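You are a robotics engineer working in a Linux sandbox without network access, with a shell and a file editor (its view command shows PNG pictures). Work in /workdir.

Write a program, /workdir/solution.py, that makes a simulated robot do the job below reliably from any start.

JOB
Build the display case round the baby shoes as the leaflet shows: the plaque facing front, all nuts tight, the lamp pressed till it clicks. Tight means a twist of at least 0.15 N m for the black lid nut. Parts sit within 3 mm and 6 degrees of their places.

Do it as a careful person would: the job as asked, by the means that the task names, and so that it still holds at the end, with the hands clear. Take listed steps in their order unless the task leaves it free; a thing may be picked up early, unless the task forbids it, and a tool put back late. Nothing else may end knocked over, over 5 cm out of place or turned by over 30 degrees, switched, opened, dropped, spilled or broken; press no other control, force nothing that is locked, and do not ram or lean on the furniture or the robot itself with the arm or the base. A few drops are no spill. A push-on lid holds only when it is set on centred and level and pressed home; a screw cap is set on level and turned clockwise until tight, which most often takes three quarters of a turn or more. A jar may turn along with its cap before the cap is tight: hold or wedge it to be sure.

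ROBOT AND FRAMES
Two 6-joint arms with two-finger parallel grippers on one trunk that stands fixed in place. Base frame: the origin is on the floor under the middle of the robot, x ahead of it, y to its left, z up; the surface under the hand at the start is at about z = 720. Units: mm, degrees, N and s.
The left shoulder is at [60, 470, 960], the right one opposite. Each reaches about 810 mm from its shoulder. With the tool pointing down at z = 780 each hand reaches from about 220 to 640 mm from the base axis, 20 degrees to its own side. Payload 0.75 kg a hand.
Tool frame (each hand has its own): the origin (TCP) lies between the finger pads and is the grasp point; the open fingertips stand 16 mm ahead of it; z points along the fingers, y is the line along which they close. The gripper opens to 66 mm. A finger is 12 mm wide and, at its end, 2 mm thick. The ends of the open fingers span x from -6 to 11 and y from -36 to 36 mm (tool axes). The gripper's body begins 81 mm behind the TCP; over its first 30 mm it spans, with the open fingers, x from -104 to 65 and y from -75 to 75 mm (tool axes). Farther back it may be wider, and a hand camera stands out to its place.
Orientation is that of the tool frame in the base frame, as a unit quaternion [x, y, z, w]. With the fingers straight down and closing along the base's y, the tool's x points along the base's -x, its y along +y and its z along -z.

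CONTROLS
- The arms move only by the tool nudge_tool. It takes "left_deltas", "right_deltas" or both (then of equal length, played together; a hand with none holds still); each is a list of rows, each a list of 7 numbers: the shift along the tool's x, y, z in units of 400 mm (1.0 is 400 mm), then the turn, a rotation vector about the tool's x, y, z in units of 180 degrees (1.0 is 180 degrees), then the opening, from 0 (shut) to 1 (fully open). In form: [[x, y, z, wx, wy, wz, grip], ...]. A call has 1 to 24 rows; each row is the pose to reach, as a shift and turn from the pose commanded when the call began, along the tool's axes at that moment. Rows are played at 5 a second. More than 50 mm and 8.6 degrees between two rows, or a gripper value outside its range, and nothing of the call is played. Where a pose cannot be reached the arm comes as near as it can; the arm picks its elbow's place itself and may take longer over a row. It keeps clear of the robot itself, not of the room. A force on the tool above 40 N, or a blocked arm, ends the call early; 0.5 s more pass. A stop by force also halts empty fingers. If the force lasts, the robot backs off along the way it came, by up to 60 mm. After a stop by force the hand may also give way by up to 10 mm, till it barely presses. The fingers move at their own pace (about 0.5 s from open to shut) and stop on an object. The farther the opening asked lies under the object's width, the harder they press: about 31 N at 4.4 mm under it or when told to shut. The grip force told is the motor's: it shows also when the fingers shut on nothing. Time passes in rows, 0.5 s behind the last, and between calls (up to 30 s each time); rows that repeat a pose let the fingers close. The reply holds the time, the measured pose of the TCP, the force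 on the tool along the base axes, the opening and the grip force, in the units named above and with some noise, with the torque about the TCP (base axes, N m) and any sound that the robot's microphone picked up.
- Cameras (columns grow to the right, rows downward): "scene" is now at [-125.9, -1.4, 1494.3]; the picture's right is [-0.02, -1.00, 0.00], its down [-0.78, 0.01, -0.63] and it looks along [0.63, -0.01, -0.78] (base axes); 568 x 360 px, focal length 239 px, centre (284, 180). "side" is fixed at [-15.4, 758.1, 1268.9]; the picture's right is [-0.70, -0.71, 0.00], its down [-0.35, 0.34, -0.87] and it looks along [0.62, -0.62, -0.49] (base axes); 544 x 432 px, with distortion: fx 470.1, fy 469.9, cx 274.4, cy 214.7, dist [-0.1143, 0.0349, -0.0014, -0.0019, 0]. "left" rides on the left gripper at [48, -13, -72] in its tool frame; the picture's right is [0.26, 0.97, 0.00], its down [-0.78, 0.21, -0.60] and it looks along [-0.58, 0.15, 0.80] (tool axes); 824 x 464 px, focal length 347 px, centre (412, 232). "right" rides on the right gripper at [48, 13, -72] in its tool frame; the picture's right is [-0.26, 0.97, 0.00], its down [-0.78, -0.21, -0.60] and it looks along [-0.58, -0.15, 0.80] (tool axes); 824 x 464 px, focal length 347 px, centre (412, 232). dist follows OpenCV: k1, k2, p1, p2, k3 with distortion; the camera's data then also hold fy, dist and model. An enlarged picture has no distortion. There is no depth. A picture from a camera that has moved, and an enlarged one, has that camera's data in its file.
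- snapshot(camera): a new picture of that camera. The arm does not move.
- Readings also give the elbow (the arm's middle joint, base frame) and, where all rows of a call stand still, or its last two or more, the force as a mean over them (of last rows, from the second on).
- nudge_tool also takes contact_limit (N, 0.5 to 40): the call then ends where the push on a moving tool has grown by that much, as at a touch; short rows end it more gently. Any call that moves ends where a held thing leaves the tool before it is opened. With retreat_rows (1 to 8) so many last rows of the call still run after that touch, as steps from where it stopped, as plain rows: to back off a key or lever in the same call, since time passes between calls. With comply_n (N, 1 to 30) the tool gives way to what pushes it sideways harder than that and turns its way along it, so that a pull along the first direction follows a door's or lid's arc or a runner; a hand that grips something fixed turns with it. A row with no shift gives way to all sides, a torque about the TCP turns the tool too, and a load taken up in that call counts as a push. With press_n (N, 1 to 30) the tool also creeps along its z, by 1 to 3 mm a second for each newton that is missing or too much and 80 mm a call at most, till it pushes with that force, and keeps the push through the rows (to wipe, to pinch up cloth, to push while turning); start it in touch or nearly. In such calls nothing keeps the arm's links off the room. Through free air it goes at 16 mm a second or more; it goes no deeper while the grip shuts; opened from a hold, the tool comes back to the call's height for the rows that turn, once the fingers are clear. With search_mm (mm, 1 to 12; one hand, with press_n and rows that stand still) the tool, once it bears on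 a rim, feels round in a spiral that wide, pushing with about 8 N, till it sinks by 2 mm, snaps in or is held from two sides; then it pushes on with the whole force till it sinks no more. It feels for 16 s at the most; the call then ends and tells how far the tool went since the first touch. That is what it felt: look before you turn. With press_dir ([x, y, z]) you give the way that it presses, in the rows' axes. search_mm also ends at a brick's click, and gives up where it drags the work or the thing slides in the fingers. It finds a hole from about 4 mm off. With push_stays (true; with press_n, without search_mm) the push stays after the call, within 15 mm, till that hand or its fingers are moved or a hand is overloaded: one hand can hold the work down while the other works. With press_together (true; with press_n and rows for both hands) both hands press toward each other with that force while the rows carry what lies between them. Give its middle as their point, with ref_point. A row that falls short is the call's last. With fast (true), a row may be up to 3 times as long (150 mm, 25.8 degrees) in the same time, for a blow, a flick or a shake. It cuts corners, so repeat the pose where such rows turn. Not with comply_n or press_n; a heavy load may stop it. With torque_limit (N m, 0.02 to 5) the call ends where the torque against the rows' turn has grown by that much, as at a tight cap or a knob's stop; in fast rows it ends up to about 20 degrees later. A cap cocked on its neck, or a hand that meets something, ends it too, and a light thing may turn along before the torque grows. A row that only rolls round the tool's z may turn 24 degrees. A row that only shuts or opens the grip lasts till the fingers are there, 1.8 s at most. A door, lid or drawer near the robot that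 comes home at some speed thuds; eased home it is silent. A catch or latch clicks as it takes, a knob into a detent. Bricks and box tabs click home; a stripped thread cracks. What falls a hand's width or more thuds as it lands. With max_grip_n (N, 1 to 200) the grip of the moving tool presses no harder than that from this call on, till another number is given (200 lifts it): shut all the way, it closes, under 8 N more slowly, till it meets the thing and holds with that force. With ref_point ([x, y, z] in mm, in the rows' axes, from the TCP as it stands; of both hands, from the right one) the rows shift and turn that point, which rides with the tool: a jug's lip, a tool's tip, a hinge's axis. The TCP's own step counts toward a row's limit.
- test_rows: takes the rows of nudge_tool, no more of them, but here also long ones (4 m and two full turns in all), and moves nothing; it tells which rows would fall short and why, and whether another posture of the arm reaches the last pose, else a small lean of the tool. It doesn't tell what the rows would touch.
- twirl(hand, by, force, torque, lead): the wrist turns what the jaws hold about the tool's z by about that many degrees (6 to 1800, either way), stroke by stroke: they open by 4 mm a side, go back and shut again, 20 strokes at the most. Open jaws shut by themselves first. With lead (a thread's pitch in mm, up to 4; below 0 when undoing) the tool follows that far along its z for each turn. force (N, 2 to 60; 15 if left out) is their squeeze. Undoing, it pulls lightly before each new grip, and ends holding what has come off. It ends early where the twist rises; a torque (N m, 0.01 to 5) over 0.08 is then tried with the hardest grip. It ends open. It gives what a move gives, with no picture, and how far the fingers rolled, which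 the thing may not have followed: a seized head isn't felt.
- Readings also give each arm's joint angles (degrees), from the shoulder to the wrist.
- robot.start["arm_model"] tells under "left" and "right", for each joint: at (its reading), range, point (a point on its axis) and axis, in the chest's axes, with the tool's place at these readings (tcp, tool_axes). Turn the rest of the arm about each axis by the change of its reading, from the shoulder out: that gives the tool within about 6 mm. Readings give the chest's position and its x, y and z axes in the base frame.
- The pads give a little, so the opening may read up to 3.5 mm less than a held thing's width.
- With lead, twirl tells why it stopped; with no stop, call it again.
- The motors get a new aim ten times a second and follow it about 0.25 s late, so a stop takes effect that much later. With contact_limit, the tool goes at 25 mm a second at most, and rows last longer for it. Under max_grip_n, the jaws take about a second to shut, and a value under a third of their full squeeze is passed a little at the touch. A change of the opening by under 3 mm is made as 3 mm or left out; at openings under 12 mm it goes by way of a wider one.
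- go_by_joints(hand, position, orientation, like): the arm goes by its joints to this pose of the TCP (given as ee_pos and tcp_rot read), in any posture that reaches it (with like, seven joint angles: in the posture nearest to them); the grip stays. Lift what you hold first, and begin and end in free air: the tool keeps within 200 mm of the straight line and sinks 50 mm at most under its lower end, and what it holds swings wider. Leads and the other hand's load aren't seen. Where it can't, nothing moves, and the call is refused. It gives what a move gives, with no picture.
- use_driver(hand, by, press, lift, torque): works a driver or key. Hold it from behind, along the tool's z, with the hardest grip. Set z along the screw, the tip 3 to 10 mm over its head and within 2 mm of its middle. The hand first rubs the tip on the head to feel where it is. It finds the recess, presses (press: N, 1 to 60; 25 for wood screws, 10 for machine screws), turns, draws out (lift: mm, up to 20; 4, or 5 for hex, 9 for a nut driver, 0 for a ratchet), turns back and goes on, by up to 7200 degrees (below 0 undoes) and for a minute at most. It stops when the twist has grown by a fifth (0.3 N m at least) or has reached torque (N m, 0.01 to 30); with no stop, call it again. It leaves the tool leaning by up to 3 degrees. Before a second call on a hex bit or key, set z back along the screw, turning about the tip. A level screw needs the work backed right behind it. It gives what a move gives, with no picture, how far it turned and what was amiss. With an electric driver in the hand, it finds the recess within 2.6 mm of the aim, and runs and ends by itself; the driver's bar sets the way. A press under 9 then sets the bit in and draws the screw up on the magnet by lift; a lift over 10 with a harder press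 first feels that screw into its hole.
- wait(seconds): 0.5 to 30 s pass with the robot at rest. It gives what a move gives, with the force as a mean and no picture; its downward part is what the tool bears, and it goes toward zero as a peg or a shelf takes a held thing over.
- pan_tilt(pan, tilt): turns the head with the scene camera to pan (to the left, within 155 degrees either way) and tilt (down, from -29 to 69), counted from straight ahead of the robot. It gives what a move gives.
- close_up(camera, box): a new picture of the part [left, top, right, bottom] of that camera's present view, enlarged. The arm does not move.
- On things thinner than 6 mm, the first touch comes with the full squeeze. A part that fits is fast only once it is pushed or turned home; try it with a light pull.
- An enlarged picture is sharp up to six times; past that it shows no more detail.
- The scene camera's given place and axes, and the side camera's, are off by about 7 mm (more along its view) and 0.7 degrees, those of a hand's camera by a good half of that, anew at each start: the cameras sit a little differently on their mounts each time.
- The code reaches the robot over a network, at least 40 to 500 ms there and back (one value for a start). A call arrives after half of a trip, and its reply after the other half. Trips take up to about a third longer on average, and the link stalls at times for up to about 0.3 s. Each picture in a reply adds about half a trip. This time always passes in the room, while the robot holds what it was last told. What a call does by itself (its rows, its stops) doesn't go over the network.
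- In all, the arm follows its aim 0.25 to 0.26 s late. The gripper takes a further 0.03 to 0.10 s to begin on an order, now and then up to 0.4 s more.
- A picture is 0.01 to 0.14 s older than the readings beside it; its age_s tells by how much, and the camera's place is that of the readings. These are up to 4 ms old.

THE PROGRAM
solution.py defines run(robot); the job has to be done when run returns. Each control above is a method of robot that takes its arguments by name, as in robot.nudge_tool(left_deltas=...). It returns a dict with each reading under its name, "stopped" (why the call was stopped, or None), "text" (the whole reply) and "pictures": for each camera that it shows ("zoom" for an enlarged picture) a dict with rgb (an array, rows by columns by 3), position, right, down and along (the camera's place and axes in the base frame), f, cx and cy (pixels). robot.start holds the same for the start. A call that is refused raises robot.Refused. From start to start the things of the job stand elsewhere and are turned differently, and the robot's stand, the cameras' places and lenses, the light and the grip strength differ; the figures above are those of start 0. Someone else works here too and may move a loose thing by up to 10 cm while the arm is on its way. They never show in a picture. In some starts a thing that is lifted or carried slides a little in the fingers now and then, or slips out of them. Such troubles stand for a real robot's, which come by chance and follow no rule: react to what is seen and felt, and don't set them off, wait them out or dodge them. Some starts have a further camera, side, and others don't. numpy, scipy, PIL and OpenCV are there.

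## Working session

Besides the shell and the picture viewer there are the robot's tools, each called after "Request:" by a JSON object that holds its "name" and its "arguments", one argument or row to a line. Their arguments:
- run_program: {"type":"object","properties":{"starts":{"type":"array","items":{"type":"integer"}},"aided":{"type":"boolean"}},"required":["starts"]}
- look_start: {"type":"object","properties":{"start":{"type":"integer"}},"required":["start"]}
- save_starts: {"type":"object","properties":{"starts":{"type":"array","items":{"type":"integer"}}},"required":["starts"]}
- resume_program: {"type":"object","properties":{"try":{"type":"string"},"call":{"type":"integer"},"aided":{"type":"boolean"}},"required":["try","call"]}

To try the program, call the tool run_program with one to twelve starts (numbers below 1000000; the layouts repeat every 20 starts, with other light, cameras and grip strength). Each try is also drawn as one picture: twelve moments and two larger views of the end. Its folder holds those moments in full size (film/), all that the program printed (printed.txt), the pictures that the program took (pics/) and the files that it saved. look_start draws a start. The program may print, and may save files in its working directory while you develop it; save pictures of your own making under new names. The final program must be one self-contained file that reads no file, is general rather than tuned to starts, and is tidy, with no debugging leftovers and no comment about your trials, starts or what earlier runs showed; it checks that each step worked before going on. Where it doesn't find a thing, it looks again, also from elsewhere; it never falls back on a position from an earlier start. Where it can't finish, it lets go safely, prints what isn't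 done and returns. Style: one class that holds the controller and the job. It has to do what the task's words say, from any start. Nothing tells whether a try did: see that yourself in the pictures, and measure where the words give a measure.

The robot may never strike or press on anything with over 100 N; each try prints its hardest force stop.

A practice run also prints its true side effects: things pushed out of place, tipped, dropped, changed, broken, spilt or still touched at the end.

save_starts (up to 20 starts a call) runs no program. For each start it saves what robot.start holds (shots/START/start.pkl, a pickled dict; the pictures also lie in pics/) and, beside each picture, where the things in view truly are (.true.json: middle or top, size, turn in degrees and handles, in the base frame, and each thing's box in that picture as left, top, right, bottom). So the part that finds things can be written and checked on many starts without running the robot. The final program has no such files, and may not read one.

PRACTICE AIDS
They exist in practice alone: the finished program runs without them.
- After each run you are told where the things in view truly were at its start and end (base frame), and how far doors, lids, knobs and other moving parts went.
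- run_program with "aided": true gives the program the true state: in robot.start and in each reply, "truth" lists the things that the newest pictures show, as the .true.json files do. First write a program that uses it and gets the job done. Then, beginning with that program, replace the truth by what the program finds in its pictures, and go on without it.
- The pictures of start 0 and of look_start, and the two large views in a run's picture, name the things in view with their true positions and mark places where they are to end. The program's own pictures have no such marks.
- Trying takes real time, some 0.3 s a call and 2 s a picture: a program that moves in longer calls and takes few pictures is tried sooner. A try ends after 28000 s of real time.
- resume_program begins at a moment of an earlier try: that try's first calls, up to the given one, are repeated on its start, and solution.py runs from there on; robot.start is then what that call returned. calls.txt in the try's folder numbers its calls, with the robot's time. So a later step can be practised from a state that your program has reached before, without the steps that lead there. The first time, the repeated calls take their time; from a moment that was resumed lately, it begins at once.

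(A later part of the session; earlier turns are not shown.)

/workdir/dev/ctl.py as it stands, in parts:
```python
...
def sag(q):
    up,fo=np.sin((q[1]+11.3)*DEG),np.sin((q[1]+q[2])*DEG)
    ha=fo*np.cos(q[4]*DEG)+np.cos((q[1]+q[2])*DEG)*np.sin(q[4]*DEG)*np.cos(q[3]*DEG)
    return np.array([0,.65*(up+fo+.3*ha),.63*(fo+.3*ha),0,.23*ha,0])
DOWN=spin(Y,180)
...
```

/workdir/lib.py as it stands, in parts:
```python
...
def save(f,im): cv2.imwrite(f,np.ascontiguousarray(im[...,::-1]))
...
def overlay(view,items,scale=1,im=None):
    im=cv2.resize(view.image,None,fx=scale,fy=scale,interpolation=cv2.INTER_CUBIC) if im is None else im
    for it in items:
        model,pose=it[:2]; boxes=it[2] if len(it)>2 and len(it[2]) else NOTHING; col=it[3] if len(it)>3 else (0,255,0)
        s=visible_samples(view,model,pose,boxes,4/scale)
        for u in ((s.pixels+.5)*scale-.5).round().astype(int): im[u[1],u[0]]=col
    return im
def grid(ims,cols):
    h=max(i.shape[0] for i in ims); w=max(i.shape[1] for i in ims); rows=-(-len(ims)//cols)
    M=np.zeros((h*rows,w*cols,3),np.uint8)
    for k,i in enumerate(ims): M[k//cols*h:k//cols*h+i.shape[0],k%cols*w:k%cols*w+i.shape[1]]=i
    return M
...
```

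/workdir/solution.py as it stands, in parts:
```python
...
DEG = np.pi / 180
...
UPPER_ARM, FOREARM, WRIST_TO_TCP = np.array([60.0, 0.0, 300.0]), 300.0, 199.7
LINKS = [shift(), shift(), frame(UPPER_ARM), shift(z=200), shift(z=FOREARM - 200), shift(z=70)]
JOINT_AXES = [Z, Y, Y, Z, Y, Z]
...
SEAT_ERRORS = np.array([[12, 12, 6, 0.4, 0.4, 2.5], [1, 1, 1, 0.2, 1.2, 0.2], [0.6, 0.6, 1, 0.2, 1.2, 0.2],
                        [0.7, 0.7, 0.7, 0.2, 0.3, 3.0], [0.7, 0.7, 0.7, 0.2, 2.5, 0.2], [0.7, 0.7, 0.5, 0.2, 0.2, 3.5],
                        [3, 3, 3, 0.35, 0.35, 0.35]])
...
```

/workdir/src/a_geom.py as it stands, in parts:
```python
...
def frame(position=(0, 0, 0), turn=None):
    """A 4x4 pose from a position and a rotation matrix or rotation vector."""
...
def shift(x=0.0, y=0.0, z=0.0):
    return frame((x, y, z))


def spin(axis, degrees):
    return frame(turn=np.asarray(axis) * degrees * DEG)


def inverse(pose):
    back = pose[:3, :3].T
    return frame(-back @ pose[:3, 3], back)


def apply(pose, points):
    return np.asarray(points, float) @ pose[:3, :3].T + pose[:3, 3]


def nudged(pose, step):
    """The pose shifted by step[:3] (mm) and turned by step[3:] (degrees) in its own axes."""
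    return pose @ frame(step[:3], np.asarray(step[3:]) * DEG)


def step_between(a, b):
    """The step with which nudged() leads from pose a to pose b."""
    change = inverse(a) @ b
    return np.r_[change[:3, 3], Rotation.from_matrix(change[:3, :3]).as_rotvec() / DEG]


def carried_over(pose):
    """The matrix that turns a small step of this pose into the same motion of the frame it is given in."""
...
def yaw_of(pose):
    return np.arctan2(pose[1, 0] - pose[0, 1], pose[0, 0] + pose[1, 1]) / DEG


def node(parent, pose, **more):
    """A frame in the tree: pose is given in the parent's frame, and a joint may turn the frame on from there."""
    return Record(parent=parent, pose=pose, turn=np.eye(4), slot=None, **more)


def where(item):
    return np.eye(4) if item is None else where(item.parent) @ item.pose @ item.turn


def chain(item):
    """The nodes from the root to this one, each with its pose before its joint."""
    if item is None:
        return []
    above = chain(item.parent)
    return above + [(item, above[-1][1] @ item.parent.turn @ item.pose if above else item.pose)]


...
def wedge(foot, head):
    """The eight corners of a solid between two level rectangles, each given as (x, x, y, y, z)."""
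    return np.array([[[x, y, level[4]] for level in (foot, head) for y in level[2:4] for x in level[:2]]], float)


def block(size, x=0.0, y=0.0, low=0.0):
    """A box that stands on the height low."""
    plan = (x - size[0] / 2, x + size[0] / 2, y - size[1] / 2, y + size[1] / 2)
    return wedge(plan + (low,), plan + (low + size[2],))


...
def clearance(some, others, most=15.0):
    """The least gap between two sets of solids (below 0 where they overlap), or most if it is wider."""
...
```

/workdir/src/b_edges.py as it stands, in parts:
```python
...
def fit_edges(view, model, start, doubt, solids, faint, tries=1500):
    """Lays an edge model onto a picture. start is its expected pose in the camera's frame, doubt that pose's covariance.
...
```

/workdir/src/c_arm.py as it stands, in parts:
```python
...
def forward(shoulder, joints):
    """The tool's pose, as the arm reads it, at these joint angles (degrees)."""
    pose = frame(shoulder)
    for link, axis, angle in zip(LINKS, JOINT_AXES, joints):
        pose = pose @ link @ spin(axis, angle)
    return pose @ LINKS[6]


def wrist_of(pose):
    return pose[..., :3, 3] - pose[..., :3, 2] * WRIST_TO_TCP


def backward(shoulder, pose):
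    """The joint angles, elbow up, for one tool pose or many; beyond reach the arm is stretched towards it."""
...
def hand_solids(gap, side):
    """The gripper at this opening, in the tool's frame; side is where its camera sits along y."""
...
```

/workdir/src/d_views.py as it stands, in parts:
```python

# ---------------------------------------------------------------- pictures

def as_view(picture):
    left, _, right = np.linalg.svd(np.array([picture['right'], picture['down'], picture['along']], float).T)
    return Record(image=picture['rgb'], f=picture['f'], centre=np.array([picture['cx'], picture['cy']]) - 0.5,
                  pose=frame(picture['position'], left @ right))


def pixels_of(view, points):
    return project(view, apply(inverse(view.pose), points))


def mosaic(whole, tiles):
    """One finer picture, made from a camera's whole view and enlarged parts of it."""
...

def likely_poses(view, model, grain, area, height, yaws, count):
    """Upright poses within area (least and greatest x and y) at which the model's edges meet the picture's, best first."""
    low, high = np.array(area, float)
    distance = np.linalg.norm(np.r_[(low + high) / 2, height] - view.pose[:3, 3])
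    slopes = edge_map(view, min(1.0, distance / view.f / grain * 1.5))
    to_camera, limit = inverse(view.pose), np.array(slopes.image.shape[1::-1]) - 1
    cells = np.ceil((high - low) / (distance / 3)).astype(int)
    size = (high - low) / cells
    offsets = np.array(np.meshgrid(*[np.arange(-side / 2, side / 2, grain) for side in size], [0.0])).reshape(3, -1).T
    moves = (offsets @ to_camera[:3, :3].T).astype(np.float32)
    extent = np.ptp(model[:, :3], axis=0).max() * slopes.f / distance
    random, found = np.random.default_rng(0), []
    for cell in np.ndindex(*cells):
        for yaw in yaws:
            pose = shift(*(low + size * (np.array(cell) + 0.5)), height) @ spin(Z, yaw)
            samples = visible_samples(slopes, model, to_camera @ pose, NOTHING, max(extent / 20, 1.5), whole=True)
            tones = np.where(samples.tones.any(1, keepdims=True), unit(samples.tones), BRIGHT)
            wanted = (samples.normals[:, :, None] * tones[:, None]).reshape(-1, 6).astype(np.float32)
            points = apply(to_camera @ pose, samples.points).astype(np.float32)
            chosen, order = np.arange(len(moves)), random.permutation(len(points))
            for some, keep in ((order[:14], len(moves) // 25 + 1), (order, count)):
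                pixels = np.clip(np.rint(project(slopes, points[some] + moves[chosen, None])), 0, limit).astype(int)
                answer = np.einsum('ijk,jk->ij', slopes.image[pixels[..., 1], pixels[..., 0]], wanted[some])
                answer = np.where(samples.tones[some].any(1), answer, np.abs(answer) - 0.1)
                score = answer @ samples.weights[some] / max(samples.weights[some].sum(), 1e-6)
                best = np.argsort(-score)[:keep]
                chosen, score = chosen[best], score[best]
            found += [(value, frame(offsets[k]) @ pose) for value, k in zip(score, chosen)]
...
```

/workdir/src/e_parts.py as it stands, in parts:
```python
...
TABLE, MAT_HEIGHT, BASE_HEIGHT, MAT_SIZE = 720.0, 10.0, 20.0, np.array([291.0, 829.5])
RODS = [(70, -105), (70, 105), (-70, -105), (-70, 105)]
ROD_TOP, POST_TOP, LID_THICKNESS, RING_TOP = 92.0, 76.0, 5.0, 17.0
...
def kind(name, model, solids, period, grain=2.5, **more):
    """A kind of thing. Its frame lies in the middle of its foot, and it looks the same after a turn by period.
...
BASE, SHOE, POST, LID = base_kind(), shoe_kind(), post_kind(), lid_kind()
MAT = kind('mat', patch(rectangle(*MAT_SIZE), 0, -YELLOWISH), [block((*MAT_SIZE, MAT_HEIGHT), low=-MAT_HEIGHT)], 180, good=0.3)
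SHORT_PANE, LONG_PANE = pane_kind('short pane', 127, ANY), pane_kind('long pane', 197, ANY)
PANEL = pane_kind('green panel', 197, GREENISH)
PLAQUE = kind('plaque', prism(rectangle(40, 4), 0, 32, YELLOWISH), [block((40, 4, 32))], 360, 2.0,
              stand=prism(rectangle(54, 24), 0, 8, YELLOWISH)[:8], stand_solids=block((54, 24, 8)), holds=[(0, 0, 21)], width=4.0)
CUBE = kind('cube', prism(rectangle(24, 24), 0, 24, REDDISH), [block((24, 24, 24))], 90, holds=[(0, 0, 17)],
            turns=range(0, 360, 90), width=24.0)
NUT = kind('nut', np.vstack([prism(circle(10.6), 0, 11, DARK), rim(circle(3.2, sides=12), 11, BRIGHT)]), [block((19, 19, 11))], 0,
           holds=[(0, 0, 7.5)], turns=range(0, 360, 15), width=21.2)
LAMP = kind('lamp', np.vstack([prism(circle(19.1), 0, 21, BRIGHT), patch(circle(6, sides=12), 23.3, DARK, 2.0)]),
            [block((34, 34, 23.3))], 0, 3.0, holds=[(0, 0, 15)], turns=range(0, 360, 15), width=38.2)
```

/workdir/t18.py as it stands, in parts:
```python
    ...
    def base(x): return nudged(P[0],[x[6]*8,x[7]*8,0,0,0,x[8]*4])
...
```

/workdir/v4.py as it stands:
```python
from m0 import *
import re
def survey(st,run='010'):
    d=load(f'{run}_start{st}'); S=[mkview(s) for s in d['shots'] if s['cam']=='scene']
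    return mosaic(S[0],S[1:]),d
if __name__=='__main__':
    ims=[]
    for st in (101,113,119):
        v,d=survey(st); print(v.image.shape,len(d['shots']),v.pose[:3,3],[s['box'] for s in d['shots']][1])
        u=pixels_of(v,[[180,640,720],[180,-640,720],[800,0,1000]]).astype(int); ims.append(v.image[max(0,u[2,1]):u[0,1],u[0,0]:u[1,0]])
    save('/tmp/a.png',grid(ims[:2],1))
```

```bash
cd /workdir && cat >> src/e_parts.py <<'E'
KIT = [(SHOE, 2), (PANEL, 1), (LID, 1), (POST, 4), (LONG_PANE, 1), (SHORT_PANE, 2), (PLAQUE, 1), (LAMP, 1), (NUT, 4), (CUBE, 1)]
TABLE_TOP = block((2000, 3000, 30), 1190, low=TABLE - 30)
LEAFLET = wedge((190, 400, -400, 400, -30), (280, 400, -400, 400, 250))


def place(sort, x, y, z, yaw, depth):
    """Where a part belongs in the base's frame, and how far it slides in from where it first meets the case."""
    return Record(kind=sort, pose=shift(x, y, z) @ spin(Z, yaw), depth=depth, thing=None)


def leaflet_steps():
    return [[place(SHOE, x, 26, -3.5, -90, 3.5) for x in (32, -32)],
            [place(PLAQUE, -36, -71, -6, -90, 6), place(CUBE, 28, -71, -7, 0, 7)],
            [place(POST, x, y, -5, 0, ROD_TOP + 5) for x, y in RODS],
            [place(PANEL, 70, 0, 0, 90, POST_TOP), place(SHORT_PANE, 0, 105, 0, 0, POST_TOP),
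             place(SHORT_PANE, 0, -105, 0, 0, POST_TOP), place(LONG_PANE, -70, 0, 0, 90, POST_TOP)],
            [place(LID, 0, 0, POST_TOP, 0, ROD_TOP - POST_TOP)],
            [place(NUT, x, y, POST_TOP + LID_THICKNESS, 0, 11) for x, y in RODS],
            [place(LAMP, 0, 0, POST_TOP + LID_THICKNESS, 0, RING_TOP - LID_THICKNESS)]]


def grasps_of(sort):
    """The tool poses, in the thing's frame, at which the hand may take it, and what speaks against each."""
    poses, costs = [], []
    for (rank, hold), turn, tilt in itertools.product(enumerate(sort.holds), sort.turns, range(-sort.steepest, sort.steepest + 1, 5)):
        rise = 5.3 * np.cos(tilt * DEG) + 6.5 * np.sin(abs(tilt) * DEG) - 5.3
        poses.append(frame(hold + rise * Z) @ spin(Z, turn) @ spin(Y, -tilt) @ DOWN @ frame(-PAD))
        costs.append((tilt / 28) ** 2 + max(tilt, 0) / 40 + 0.3 * rank + 2.0 * (sort is POST and turn % 90 > 0))
    return np.array(poses), np.array(costs)
E
cat > src/f_filter.py <<'E'


# ---------------------------------------------------------------- the robot at work

class DisplayCase:
    """The controller and the job."""

    def __init__(self, robot):
        self.robot = robot
        self.nodes, self.doubt = [], np.zeros((0, 0))
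        self.things, self.stands = [], []
        self.base = self.mat = self.head = None
        self.arms = [self.new_arm('left', 1), self.new_arm('right', -1)]
        self.steps = leaflet_steps()

    def new_arm(self, name, side):
        arm = Record(name=name, side=side, shoulder=np.array([60.0, 470.0 * side, 960.0]), seats=[], joints=None, held=None,
                     command=None, opening=OPEN, trim=np.zeros((2, 6)), parked=False, calibrated=False)
        for link, errors in zip([frame(arm.shoulder)] + LINKS[1:], SEAT_ERRORS):
            arm.seats.append(self.admit(node(arm.seats[-1] if arm.seats else None, link), errors))
        arm.tool = self.admit(node(arm.seats[-1], shift()), POSTURE_ERROR)
        arm.grip = self.admit(node(arm.tool, frame(PAD)), np.zeros(6))
        self.take_readings(arm, self.robot.start)
        mount = inverse(forward(arm.shoulder, arm.joints)) @ as_view(self.robot.start['pictures'][name]).pose
        arm.camera = self.admit(node(arm.tool, mount, name=name), [3, 3, 4, 0.4, 0.4, 0.4])
        return arm

    # ------------------------------------------------------------ the filter

    def admit(self, item, errors):
        """Takes a node into the filter, or starts it anew, with these standard errors."""
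        if item.slot is None:
            item.slot = slice(len(self.doubt), len(self.doubt) + 6)
            self.nodes.append(item)
            self.doubt = np.pad(self.doubt, (0, 6))
        self.doubt[item.slot] = self.doubt[:, item.slot] = 0
        self.loosen(item, errors)
        return item

    def loosen(self, item, errors):
        self.doubt[item.slot, item.slot] += np.diag(np.square(errors))

    def slopes(self, camera, thing):
        """How the thing's pose, as the camera sees it, follows the errors of all nodes."""
        slopes, to_thing = np.zeros((6, len(self.doubt))), inverse(where(thing))
        for sign, end in ((1, thing), (-1, camera)):
            for item, pose in chain(end):
                if item.slot is not None:
                    slopes[:, item.slot] += sign * carried_over(to_thing @ pose)
        return slopes

    def sight(self, view, thing, model=None):
        """Fits a thing to a picture, starting from what the filter expects."""
        sort, to_camera = thing.kind, inverse(where(view.camera))
        model = sort.model if model is None else model
        start, slopes = to_camera @ where(thing), self.slopes(view.camera, thing)
        roughness, ray = 0.35 / np.ptp(model[:, :3], axis=0).max(), inverse(start)[:3, 3]
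        prior = slopes @ self.doubt @ slopes.T + np.diag([0.15] * 3 + [roughness / DEG] * 3) ** 2
        prior[:3, :3] += np.outer(ray, ray) * roughness ** 2
        solids = np.vstack([self.obstacles(thing if thing is not self.base else None, opaque=True)]
                           + [self.arm_solids(arm, arm.camera is not view.camera) for arm in self.arms])
        fit = fit_edges(view, model, start, prior, apply(to_camera, solids), sort.faint)
        fit.slopes, fit.prior, fit.good = slopes, prior, fit.match > sort.good and fit.support > 8
        return fit

    def believe(self, fit):
        gain = self.doubt @ fit.slopes.T @ np.linalg.inv(fit.prior)
        change = gain @ fit.step
        self.doubt += np.diag((0.03 * change) ** 2) - gain @ (fit.prior - fit.doubt) @ gain.T
        self.doubt = (self.doubt + self.doubt.T) / 2
        for item in self.nodes:
            item.pose = nudged(item.pose, change[item.slot])

    def observe(self, view, thing, loose=None, errors=None):
        """Corrects the filter by a thing in a picture; tells whether it was there.

        The node loose may have shifted by about errors, which is believed only where it fits the picture clearly better.
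        """
        fit = self.sight(view, thing)
        if loose is not None and fit.match < 0.85:
            before = self.doubt.copy()
            self.loosen(loose, errors)
            other = self.sight(view, thing)
            if other.good and other.support > 1.15 * fit.support + 3:
                fit = other
            else:
                self.doubt = before
        if fit.good:
            self.believe(fit)
        return fit.good

    # ------------------------------------------------------------ what stands in the room

    def obstacles(self, without=None, opaque=False):
        """The solids of all things but one; with opaque only those that can hide something."""
        solids = [NOTHING]
        for thing in self.things:
            if thing is not without and not (opaque and (thing.kind.clear or thing is self.mat)):
                solids.append(apply(where(thing), thing.kind.solids))
        if not opaque:
            solids += self.stands + [TABLE_TOP, apply(where(self.base), LEAFLET)]
        return np.vstack(solids)

    def arm_solids(self, arm, whole):
        solids = apply(where(arm.tool), hand_solids(arm.gap, -arm.side))
        forearm = apply(where(arm.seats[2]), block((70, 70, FOREARM + 60), low=-30))
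        return np.vstack([solids, forearm]) if whole else solids[:4]

    def snapshot(self, camera, box=None):
        reply = self.robot.snapshot(camera=camera.name) if box is None else self.robot.close_up(camera=camera.name, box=box)
        view = as_view(reply['pictures'][camera.name if box is None else 'zoom'])
        view.camera = camera
        return view

    def overview(self):
        """A fine picture of the whole table from the head, with the arms out of the way."""
        for arm in self.arms:
            self.park(arm)
        if self.head is None:
            self.robot.pan_tilt(pan=0, tilt=52)
        whole = self.snapshot(self.head or node(None, shift(), name='scene'))
        if self.head is None:
            whole.camera.pose = whole.pose
            self.head = self.admit(whole.camera, [7, 7, 10, 0.7, 0.7, 0.7])
        size = np.array(whole.image.shape[1::-1], float)
        tile = size * whole.f / 1000
        corners = np.clip(pixels_of(whole, [[215, 640, TABLE], [215, -640, TABLE], [720, 0, TABLE + 90]]), 1, size - 1)
        low, high = corners.min(0), corners.max(0)
        starts = [np.linspace(low[k], high[k] - tile[k], int(np.ceil((high[k] - low[k]) / tile[k]))) for k in (0, 1)]
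        view = mosaic(whole, [self.snapshot(self.head, np.r_[corner, corner + tile].tolist()) for corner in itertools.product(*starts)])
        view.camera = self.head
        return view

    def footing(self, sort, x, y):
        """The height at which a loose thing stands there, and the errors of a pose that the head has found for it."""
        inside = np.min(MAT_SIZE / 2 - np.abs(apply(inverse(where(self.mat)), [x, y, TABLE])[:2]))
        margin = np.ptp(sort.solids[..., :2], axis=(0, 1)).min() * 0.7 + 6 if sort.stand is None and not sort.raised else 0
        if abs(inside) < margin:
            return TABLE + MAT_HEIGHT / 2, np.array([5, 5, 3, 12, 12, 8])
        return TABLE + MAT_HEIGHT * (inside > 0) + sort.raised, np.array([3, 3, 0.4, 0.3, 0.3, 4])

    def find(self, view, things, area):
        """Looks for loose things of one kind in the head's picture; returns those it did not find."""
        sort, missing = things[0].kind, list(things)
        model = sort.model if sort.stand is None else np.vstack([sort.model, sort.stand])
        mark = sort.mark if sort is LID else sort.stand if sort.clear else model
        stride = min(15.0, 2.4 * sort.grain / np.ptp(mark[:, :3], axis=0).max() / DEG)
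        period = 180 if sort is PLAQUE else sort.period
        yaws = [0] if period == 0 or sort is LID else np.linspace(0, period, int(period / stride), endpoint=False) + yaw_of(where(self.base))
        view.pose, height = where(self.head), TABLE + MAT_HEIGHT + sort.raised
        self.things = [other for other in self.things if not any(other is thing for thing in things)]
        trial, options = things[0], []
        for pose in likely_poses(view, mark, sort.grain, area, height, yaws, 2 * len(things) + 8):
            level, _ = self.footing(sort, *pose[:2, 3])
            pose[:3, 3] += (pose[:3, 3] - view.pose[:3, 3]) * (level - height) / (height - view.pose[2, 3])
            for turn in range(0, 180, 12) if sort is LID else [0]:
                trial.parent, trial.pose = None, pose @ spin(Z, turn)
                if self.has_room(trial):
                    errors = self.footing(sort, *pose[:2, 3])[1]
                    fit = self.sight(view, self.admit(trial, errors), model)
                    if fit.good:
                        options.append((fit.match, trial.pose, errors))
        for _, pose, errors in sorted(options, key=lambda option: -option[0]):
            missing[0].parent, missing[0].pose = None, pose
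            if self.has_room(missing[0]):
                self.believe(self.sight(view, self.admit(missing[0], errors), model))
                self.things.append(missing.pop(0))
                if not missing:
                    break
        return missing

    def has_room(self, thing):
        """Whether the thing could stand there beside the others."""
        others = [apply(where(other), other.kind.solids) for other in self.things if other is not thing and other is not self.mat]
        return clearance(apply(where(thing), thing.kind.solids), np.vstack(others + [apply(where(self.base), LEAFLET)])) > -2

    def survey(self):
        """Finds the base, the mat and all parts."""
        view = self.overview()
        self.base, fits = node(None, shift(), kind=BASE), []
        for pose in likely_poses(view, BASE.model, BASE.grain, [(250, -350), (700, 350)], TABLE + MAT_HEIGHT + BASE_HEIGHT,
                                 np.arange(0, 360, 6), 3):
            self.base.pose = pose
            fits.append((self.sight(view, self.admit(self.base, [8, 8, 0.1, 0.03, 0.03, 4])), pose))
        fit, self.base.pose = max(fits, key=lambda entry: entry[0].match)
        if not fit.good:
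            raise RuntimeError('the base is not in sight')
        self.believe(fit)
        self.things.append(self.base)
        self.mat = self.admit(node(None, where(self.base) @ shift(33.5, 0, -BASE_HEIGHT), kind=MAT), [6, 6, 0.1, 0.03, 0.03, 1])
        self.observe(view, self.mat)
        self.things.append(self.mat)
        corners = apply(where(self.mat), MAT.solids[0])[:, :2]
        self.area = [np.maximum(corners.min(0) - 110, [195, -680]), corners.max(0) + [40, 110]]
        self.lost = []
        for sort, count in KIT:
            self.lost += self.find(view, [node(None, shift(), kind=sort) for _ in range(count)], self.area)
        self.stands = [apply(where(thing), thing.kind.stand_solids) for thing in self.things]
E
cat > src/g_motion.py <<'E'

    # ------------------------------------------------------------ moving an arm

    def take_readings(self, arm, reply):
        read = frame(reply[arm.name + '_ee_pos'], Rotation.from_quat(reply[arm.name + '_tcp_rot']).as_matrix())
        joints = backward(arm.shoulder, read)
        if arm.joints is not None:
            kept = np.exp(-np.linalg.norm(joints - arm.joints) / 40)
            arm.tool.pose = nudged(shift(), kept * step_between(shift(), arm.tool.pose))
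            self.doubt[arm.tool.slot] *= kept
            self.doubt[:, arm.tool.slot] *= kept
            self.loosen(arm.tool, POSTURE_ERROR * np.sqrt(1 - kept ** 2))
        arm.joints, arm.gap, arm.reply = joints, reply[arm.name + '_finger_gap'], reply
        for seat, axis, angle in zip(arm.seats, JOINT_AXES, joints):
            seat.turn = spin(axis, angle)

    def joints_for(self, arm, pose):
        """The joint readings at which the tool truly has this pose."""
        joints = backward(arm.shoulder, pose)
        for _ in range(3):
            true = np.eye(4)
            for seat, axis, angle in zip(arm.seats, JOINT_AXES, joints):
                true = true @ seat.pose @ spin(axis, angle)
            joints = backward(arm.shoulder, forward(arm.shoulder, joints) @ inverse(true @ arm.seats[6].pose @ arm.tool.pose) @ pose)
        return joints

    def aim_for(self, arm, joints, sense):
        """The pose to command so that the joints, coming in this sense, come to rest at these angles."""
        trim = (arm.trim[0] * (1 - sense) + arm.trim[1] * (1 + sense)) / 2
        return forward(arm.shoulder, joints - sag(joints) + sense * FRICTION_BAND - trim)

    def send(self, arm, aims, **options):
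        """Plays commanded poses as rows."""
        rows = [(step_between(arm.command, aim) / [400, 400, 400, 180, 180, 180]).tolist() + [arm.opening / OPEN] for aim in aims]
        reply = self.robot.nudge_tool(**{arm.name + '_deltas': rows}, **options)
        self.take_readings(arm, reply)
        arm.command, arm.parked = aims[-1], False
        if reply['stopped'] or 'press_n' in options:
            arm.command, arm.in_step = self.aim_for(arm, arm.joints, np.zeros(6)), False
        return reply

    def follow(self, arm, poses, learn=True, **options):
        """Takes the tool through true poses, one for each row; in free air it learns from how far it ends off the last."""
        aims, joints = [arm.command], arm.joints
        for pose in poses:
            joints, before = self.joints_for(arm, pose), joints
            sense = np.clip((joints - before) / 0.04, -1, 1)
            last, step = aims[-1], step_between(aims[-1], self.aim_for(arm, joints, sense))
            pieces = int(max(np.linalg.norm(step[:3]) / 49, np.linalg.norm(step[3:]) / 8.4)) + 1
            aims += [nudged(last, step * (k + 1) / pieces) for k in range(pieces)]
        for first in range(1, len(aims), 20):
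            reply = self.send(arm, aims[first:first + 20], **options)
            if reply['stopped']:
                return reply
        if learn and arm.in_step:
            arm.trim += 0.6 * np.clip(arm.joints - joints, -1.5, 1.5) * np.array([3 - sense, 3 + sense]) / 4
        return reply

    def line(self, start, end, pace):
        """Poses along a straight line, slower towards its end."""
        step = step_between(start, end)
        count = int(max(np.linalg.norm(step[:3]) / pace, np.linalg.norm(step[3:]) / 7)) + 2
        shares = np.minimum(np.arange(1, count + 1) / (count - 0.7), 1)
        return [nudged(start, step * share) for share in shares]

    def move(self, arm, *goals, pace=30.0, **options):
        poses = [where(arm.tool)]
        for goal in goals:
            poses += self.line(poses[-1], goal, pace)
        return self.follow(arm, poses[1:], **options)

    def miss(self, arm, goal):
        return step_between(goal, where(arm.tool))

    def jump(self, arm, pose):
        """Goes by the joints, after which the commanded pose is known again."""
        aim = self.aim_for(arm, self.joints_for(arm, pose), np.zeros(6))
        self.take_readings(arm, self.robot.go_by_joints(hand=arm.name, position=aim[:3, 3].tolist(),
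                                                        orientation=Rotation.from_matrix(aim[:3, :3]).as_quat().tolist()))
        arm.command, arm.in_step = aim, True

    def set_opening(self, arm, opening, **options):
        arm.opening = float(np.clip(opening, 0, OPEN))
        return self.send(arm, [arm.command] * 2, **options)

    def load_solids(self, arm):
        """The gripper and what it holds, in the tool's frame."""
        load = NOTHING if arm.held is None else apply(arm.grip.pose @ arm.held.pose, arm.held.kind.solids)
        return np.vstack([hand_solids(max(arm.gap, arm.opening), -arm.side), load])

    def within_reach(self, arm, pose):
        """The pose, drawn towards the shoulder as far as it has to be."""
        wrist = wrist_of(pose) - where(arm.seats[0])[:3, 3]
        share = np.sqrt(max(REACH ** 2 - wrist[2] ** 2, 0)) / np.linalg.norm(wrist[:2])
        return shift(*(wrist[:2] * min(share - 1, 0))) @ pose

    def swing(self, arm, start, end):
        """Poses along a straight line, on which the tool turns the way that its joints allow."""
        first, last = backward(arm.shoulder, start), backward(arm.shoulder, end)
        turn = last - first
        angle = max(np.linalg.norm(step_between(start, end)[3:]), abs(turn[5] - turn[0]))
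        count = int(max(np.linalg.norm(end[:3, 3] - start[:3, 3]) / 36, angle / 7.5)) + 1
        return [self.within_reach(arm, frame(start[:3, 3] + (end[:3, 3] - start[:3, 3]) * share,
                                             forward(arm.shoulder, first + turn * share)[:3, :3]))
                for share in np.arange(1, count + 1) / count]

    def travel(self, arm, goal):
        """Goes to a pose in free air, over the things on the table where they are in the way."""
        for other in self.arms:
            if other is not arm and not arm.parked_next and other.held is None:
                self.park(other)
        solids, obstacles = self.load_solids(arm), self.obstacles(arm.held)
        start, goal = where(arm.tool), self.within_reach(arm, goal)
        room = min(18, *(clearance(apply(pose, solids), obstacles, 25) - 1 for pose in (start, goal)))
        for rise in range(0, 220, 20):
            level = min(start[2, 3], goal[2, 3]) + rise
            ends = [self.within_reach(arm, shift(z=max(level - pose[2, 3], 0)) @ pose) for pose in (start, goal)]
            across = self.swing(arm, *ends)
            if all(clearance(apply(pose, solids), obstacles, 25) > room for pose in across):
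                break
        poses = self.line(start, ends[0], 30) if ends[0][2, 3] > start[2, 3] + 1 else []
        if not arm.in_step:
            if poses:
                self.follow(arm, poses)
            self.jump(arm, ends[0])
            poses = []
        arm.trim *= 0.7
        reply = self.follow(arm, poses + across + self.line(ends[1], goal, 30))
        if reply['stopped']:
            raise RuntimeError(f'the {arm.name} arm was stopped on its way: {reply["stopped"]}')

    def park(self, arm):
        pose = shift(300, 520 * arm.side, 1020) @ DOWN
        if not arm.parked:
            if self.base is None:
                self.jump(arm, pose)
            else:
                arm.parked_next = True
                self.travel(arm, pose)
            arm.parked, arm.parked_next = True, False
E
cat > dev/test_survey.py <<'E'
import sys,time,glob
sys.path.insert(0,'/workdir')
from v4 import survey,load,save,overlay,grid
src=''.join(open(f).read() for f in sorted(glob.glob('/workdir/src/[a-g]_*.py'))); exec(compile(src,'sol','exec'))
np.set_printoptions(precision=1,suppress=True,linewidth=200)
class T(DisplayCase):
    def overview(self):
        v=self.v; self.head=self.admit(node(None,v.pose,name='scene'),[7,7,10,.7,.7,.7]); v.camera=self.head
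        for a in self.arms:
            a.joints=backward(a.shoulder,shift(300,520*a.side,1020)@DOWN)
            for s,ax,q in zip(a.seats,JOINT_AXES,a.joints): s.turn=spin(ax,q)
        return v
    def believe(self,fit): self.m=getattr(self,'m',[])+[round(float(fit.match),2)]; super().believe(fit)
ims=[]
for st in [int(a) for a in sys.argv[1:]] or (101,102,103,107,109,112,113,114,116,119):
    v,d=survey(st); j=T(Record(start=d['start'])); j.v=v; t=time.time(); j.survey()
    tr=d['start']['truth']; off=where(j.base)[:3,3]-([t_ for t_ in tr if 'plaque' in t_['name']][0]['centre']+np.array([2,365,4]))
    print(st,round(time.time()-t,1),'lost',[t.kind.name for t in j.lost],'off',off,j.m)
    for th in j.things[2:]:
        c=apply(where(th),(th.kind.solids.min((0,1))+th.kind.solids.max((0,1)))/2)-off
        cand=[t_ for t_ in tr if th.kind.name.split()[-1] in t_['name'] and th.kind.name.split()[0] in t_['name']]
        e=min([np.linalg.norm(c-t_['centre']) for t_ in cand] or [0])
        if e>3.5 and not(th.kind is NUT and e>35 and len(cand)<4): print('   ',th.kind.name,c,round(e,1))
    to=inverse(where(j.head)); im=overlay(v,[(th.kind.model,to@where(th),[],(255,0,0)) for th in j.things])
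    u=pixels_of(v,apply(where(j.mat),[[-220,520,0],[-220,-520,0],[170,0,90]])).astype(int); ims.append(im[max(0,u[2,1]):u[0,1],max(0,u[0,0]):u[1,0]])
save('/tmp/a.png',cv2.resize(grid(ims,2),None,fx=.75,fy=.75,interpolation=cv2.INTER_AREA))
E
python3 dev/test_survey.py
```

```text
101 15.2 lost ['lamp'] off [-5.2  2.6  0. ] [0.87, 0.83, 0.85, 0.84, 0.77, 0.82, 0.86, 0.85, 0.79, 0.79, 0.72, 0.68, 0.68, 0.67, 0.93, 0.93, 0.93, 0.93, 0.88]
    shoe [ 280.1 -337.7  747.6] 8.7
102 17.0 lost [] off [-1.  -5.5  0. ] [0.86, 0.84, 0.82, 0.82, 0.88, 0.74, 0.82, 0.79, 0.76, 0.7, 0.69, 0.76, 0.72, 0.67, 0.93, 0.93, 0.92, 0.92, 0.91, 0.69]
    shoe [ 328.3 -136.5  747.5] 7.4
103 18.6 lost [] off [ 4.6 -2.6 -0. ] [0.86, 0.86, 0.85, 0.86, 0.77, 0.82, 0.91, 0.85, 0.84, 0.82, 0.8, 0.74, 0.72, 0.69, 0.9, 0.95, 0.94, 0.94, 0.94, 0.74]
    shoe [ 379.4 -237.1  747.6] 8.1
107 16.2 lost [] off [ 0.4  4.5 -0. ] [0.86, 0.86, 0.84, 0.81, 0.75, 0.76, 0.87, 0.81, 0.78, 0.75, 0.77, 0.75, 0.71, 0.63, 0.95, 0.92, 0.92, 0.92, 0.91, 0.47]
    nut [290.6 456.  730.9] 6.1
    cube [527.2 -64.4 737.8] 399.6
109 17.9 lost ['lamp'] off [ 9.4 -3.5 -0. ] [0.86, 0.84, 0.86, 0.86, 0.83, 0.79, 0.83, 0.83, 0.89, 0.63, 0.75, 0.73, 0.69, 0.7, 0.95, 0.94, 0.94, 0.94, 0.84]
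    green panel [ 521.4 -271.5  763.1] 6.2
    post [487.7  88.3 770.5] 7.5
    cube [ 451.9 -409.9  736.4] 7.4
112 20.8 lost [] off [-4.6  0.2  0. ] [0.86, 0.83, 0.85, 0.83, 0.84, 0.75, 0.85, 0.83, 0.82, 0.77, 0.76, 0.74, 0.73, 0.68, 0.91, 0.94, 0.93, 0.93, 0.93, 0.89]
    green panel [ 624.  -170.5  764.9] 6.8
    cube [ 412.7 -298.2  736. ] 8.6
113 20.0 lost [] off [ 4.6 12.9  0. ] [0.86, 0.85, 0.84, 0.83, 0.79, 0.8, 0.86, 0.86, 0.85, 0.8, 0.72, 0.73, 0.73, 0.7, 0.93, 0.95, 0.95, 0.93, 0.93, 0.88]
    shoe [ 329.3 -286.4  752.5] 4.8
    shoe [ 407.1 -285.5  752.5] 4.4
    green panel [ 571.9 -317.6  767.4] 4.6
    long pane [ 536.5 -318.   767.4] 4.0
    short pane [ 467.  -318.8  767.5] 4.2
    short pane [ 501.9 -318.5  767.4] 4.2
    plaque [ 402.9 -414.5  746. ] 4.9
    nut [324.7 340.8 735.5] 3.6
    cube [ 322.1 -447.9  736.2] 11.5
114 20.0 lost [] off [-5.5 -8.2 -0. ] [0.87, 0.85, 0.84, 0.83, 0.8, 0.81, 0.85, 0.83, 0.81, 0.76, 0.7, 0.7, 0.67, 0.58, 0.94, 0.93, 0.92, 0.91, 0.91, 0.87]
    green panel [ 573.1 -372.6  761.8] 8.5
116 18.9 lost [] off [-9.   1.3  0. ] [0.85, 0.83, 0.85, 0.83, 0.82, 0.79, 0.85, 0.82, 0.81, 0.77, 0.68, 0.67, 0.67, 0.66, 0.9, 0.92, 0.92, 0.91, 0.91, 0.88]
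    shoe [ 331.5 -337.   752.5] 6.9
    shoe [ 409.5 -335.5  752.5] 6.6
    green panel [ 574.1 -365.9  767.4] 7.4
    lid [473.2 181.  750.5] 5.0
    post [ 547.  -187.1  770.5] 3.5
    long pane [ 539.2 -366.7  767.4] 7.0
    short pane [ 504.6 -367.7  767.5] 7.0
    short pane [ 469.4 -368.1  767.5] 6.7
    plaque [ 406.4 -464.4  745.9] 8.4
    nut [323.5 184.2 735.5] 4.9
    nut [321.4 290.  735.5] 6.9
    nut [322.4 237.1 735.5] 5.9
    cube [ 342.1 -510.8  736.2] 15.1
119 20.9 lost [] off [ 9.5 -3.9  0. ] [0.87, 0.82, 0.79, 0.77, 0.82, 0.76, 0.86, 0.8, 0.96, 0.78, 0.79, 0.72, 0.72, 0.66, 0.91, 0.94, 0.92, 0.92, 0.92, 0.79]
    green panel [ 624.3 -224.1  762.9] 9.1
    lid [532.  328.9 750.3] 4.2
    post [615.2  19.  763. ] 21.8
    nut [383.2 389.4 735.5] 5.3
    nut [399.5 333.2 735.5] 4.5
    nut [383.9 442.4 735.5] 5.9
```

```bash
cd /workdir && python3 - <<'E'
s=open('src/d_views.py').read()
s=s.replace('''def likely_poses(view, model, grain, area, height, yaws, count):
    """Upright poses within area (least and greatest x and y) at which the model's edges meet the picture's, best first."""''','''def likely_poses(view, model, grain, area, height, yaws, count, taken=NOTHING):
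    """Upright poses at which the model's edges meet the picture's, best first.

    They lie within area (least and greatest x and y), but not where the solids taken stand.
    """''')
s=s.replace('''    for cell in np.ndindex(*cells):
        for yaw in yaws:
            pose = shift(*(low + size * (np.array(cell) + 0.5)), height) @ spin(Z, yaw)
''','''    for cell in np.ndindex(*cells):
        middle, free = low + size * (np.array(cell) + 0.5), np.ones(len(moves), bool)
        for corner, sides in zip(taken[:, 0, :2], taken[:, 1:3, :2] - taken[:, :1, :2]):
            shares = (middle + offsets[:, :2] - corner) @ np.linalg.pinv(sides)
            free &= np.any((shares < 0) | (shares > 1), 1)
        for yaw in yaws:
            pose = shift(*middle, height) @ spin(Z, yaw)
''').replace("chosen, order = np.arange(len(moves)), random","chosen, order = np.flatnonzero(free), random")
open('src/d_views.py','w').write(s)
s=open('src/f_filter.py').read()
i=s.index("    def footing("); j=s.index("    def survey(")
s=s[:i]+'''    def footing(self, sort, x, y):
        """The height at which a loose thing stands there, and the errors of a pose that the head has found for it."""
        inside = np.min(MAT_SIZE / 2 - np.abs(apply(inverse(where(self.mat)), [x, y, TABLE])[:2]))
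        if -sort.width * 0.7 - 6 < inside < 6:
            return TABLE + MAT_HEIGHT / 2, np.array([5, 5, 3, 14, 14, 10])
        return TABLE + MAT_HEIGHT * (inside > 0) + sort.raised, np.array([3, 3, 0.4, 0.3, 0.3, 4])

    def find(self, view, things, area):
        """Looks for loose things of one kind in the head's picture; returns those it did not find."""
        sort, missing = things[0].kind, list(things)
        model = sort.model if sort.stand is None else np.vstack([sort.model, sort.stand])
        mark = sort.mark if sort is LID else sort.stand if sort.clear else model
        period = {'lid': 0, 'plaque': 180}.get(sort.name, sort.period)
        stride = min(15.0, 2.4 * sort.grain / np.ptp(mark[:, :2], axis=0).max() / DEG)
        square, every = np.arange(0, max(period, 1), 90), np.arange(0, max(period, 1), stride)
        view.pose, height = where(self.head), TABLE + MAT_HEIGHT + sort.raised
        self.things = [other for other in self.things if not any(other is thing for thing in things)]
        for yaws in [every] if len(every) < 8 else [square, every]:
            options, trial = [], missing[0]
            for pose in likely_poses(view, mark, sort.grain, area, height, yaws + yaw_of(where(self.base)),
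                                     2 * len(missing) + (4 if sort.width > 30 else 10), self.standing()):
                level, errors = self.footing(sort, *pose[:2, 3])
                pose[:3, 3] += (pose[:3, 3] - view.pose[:3, 3]) * (level - height) / (height - view.pose[2, 3])
                for turn in range(0, 180, 12) if sort is LID else [0]:
                    trial.parent, trial.pose = None, pose @ spin(Z, turn)
                    if self.has_room(trial):
                        options.append((self.sight(view, self.admit(trial, errors), model).match, trial.pose, errors))
            for match, pose, errors in sorted(options, key=lambda option: -option[0]):
                missing[0].parent, missing[0].pose = None, pose
                if match > 0.55 and self.has_room(missing[0]):
                    self.believe(self.sight(view, self.admit(missing[0], errors), model))
                    self.things.append(missing.pop(0))
                    if not missing:
                        return []
        return missing

    def standing(self):
        solids = [apply(where(thing), thing.kind.solids) for thing in self.things if thing is not self.mat]
        return np.vstack(solids + [apply(where(self.base), LEAFLET)])

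    def has_room(self, thing):
        """Whether a thing could stand there beside those that are known."""
        return clearance(apply(where(thing), thing.kind.solids), self.standing()) > -2

'''+s[j:]
open('src/f_filter.py','w').write(s)
s=open('dev/test_survey.py').read()
s=s.replace("c=apply(where(th),(th.kind.solids.min((0,1))+th.kind.solids.max((0,1)))/2)-off","c=apply(inverse(where(j.base))@where(th),(th.kind.solids.min((0,1))+th.kind.solids.max((0,1)))/2)+where(j.base)[:3,3]-off").replace("e>3.5","e>2.5")
open('dev/test_survey.py','w').write(s)
E
python3 dev/test_survey.py
```

```text
101 5.0 lost ['lamp'] off [-4.6  3.5  0. ] [0.87, 0.83, 0.85, 0.84, 0.77, 0.82, 0.85, 0.85, 0.83, 0.79, 0.72, 0.69, 0.68, 0.67, 0.93, 0.93, 0.93, 0.93, 0.88]
102 7.2 lost [] off [-1.  -5.8  0. ] [0.86, 0.84, 0.82, 0.82, 0.91, 0.74, 0.83, 0.79, 0.76, 0.7, 0.68, 0.76, 0.72, 0.67, 0.92, 0.93, 0.92, 0.92, 0.91, 0.7]
    green panel [ 573.2 -170.8  763.1] 7.2
103 6.0 lost [] off [ 1.5 -2.5 -0. ] [0.86, 0.86, 0.85, 0.86, 0.77, 0.82, 0.82, 0.82, 0.79, 0.77, 0.8, 0.74, 0.74, 0.69, 0.9, 0.95, 0.94, 0.94, 0.94, 0.74]
    short pane [314.7 -81.8 757.1] 273.6
107 5.0 lost ['cube'] off [ 2.4  3.  -0. ] [0.86, 0.86, 0.84, 0.81, 0.75, 0.75, 0.87, 0.81, 0.78, 0.75, 0.77, 0.76, 0.75, 0.62, 0.95, 0.92, 0.92, 0.92, 0.91]
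    short pane [ 524.9 -183.4  761.3] 85.4
109 5.5 lost ['lamp'] off [ 8.3 -1.7  0. ] [0.86, 0.84, 0.86, 0.86, 0.82, 0.79, 0.83, 0.83, 0.81, 0.63, 0.75, 0.73, 0.69, 0.69, 0.95, 0.78, 0.94, 0.94, 0.83]
    post [487.4  88.6 770.6] 7.7
112 6.3 lost [] off [-2.5 -4.3  0. ] [0.86, 0.83, 0.85, 0.83, 0.77, 0.75, 0.86, 0.83, 0.82, 0.77, 0.76, 0.75, 0.73, 0.68, 0.91, 0.94, 0.93, 0.93, 0.93, 0.89]
    shoe [ 376.9 -135.9  752.4] 2.6
113 5.3 lost [] off [ 3.9 11.3  0. ] [0.86, 0.85, 0.84, 0.83, 0.84, 0.8, 0.86, 0.85, 0.8, 0.76, 0.72, 0.73, 0.73, 0.7, 0.93, 0.95, 0.95, 0.93, 0.93, 0.87]
    green panel [ 574.5 -321.8  761.8] 9.1
114 5.6 lost ['lamp'] off [-5.4 -8.8 -0. ] [0.87, 0.85, 0.84, 0.83, 0.77, 0.81, 0.85, 0.85, 0.76, 0.81, 0.72, 0.69, 0.67, 0.58, 0.93, 0.92, 0.91, 0.91, 0.87]
    long pane [270.2 115.4 758.4] 552.1
116 5.3 lost [] off [-9.4  0.6 -0. ] [0.85, 0.83, 0.85, 0.83, 0.82, 0.8, 0.81, 0.77, 0.72, 0.72, 0.77, 0.67, 0.67, 0.66, 0.89, 0.92, 0.92, 0.91, 0.91, 0.87]
    post [ 542.3 -132.1  770.5] 3.5
    long pane [ 270.9 -176.4  757.4] 326.0
119 5.6 lost [] off [11.2 -4.5  0. ] [0.87, 0.82, 0.79, 0.77, 0.82, 0.76, 0.79, 0.78, 0.73, 0.7, 0.79, 0.73, 0.72, 0.83, 0.92, 0.94, 0.92, 0.92, 0.92, 0.79]
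    shoe [ 376.8 -185.9  752.5] 2.6
    shoe [ 454.9 -186.   752.5] 2.6
    green panel [ 627.9 -222.2  762.3] 11.6
    plaque [645.2  52.1 737.3] 416.8
```

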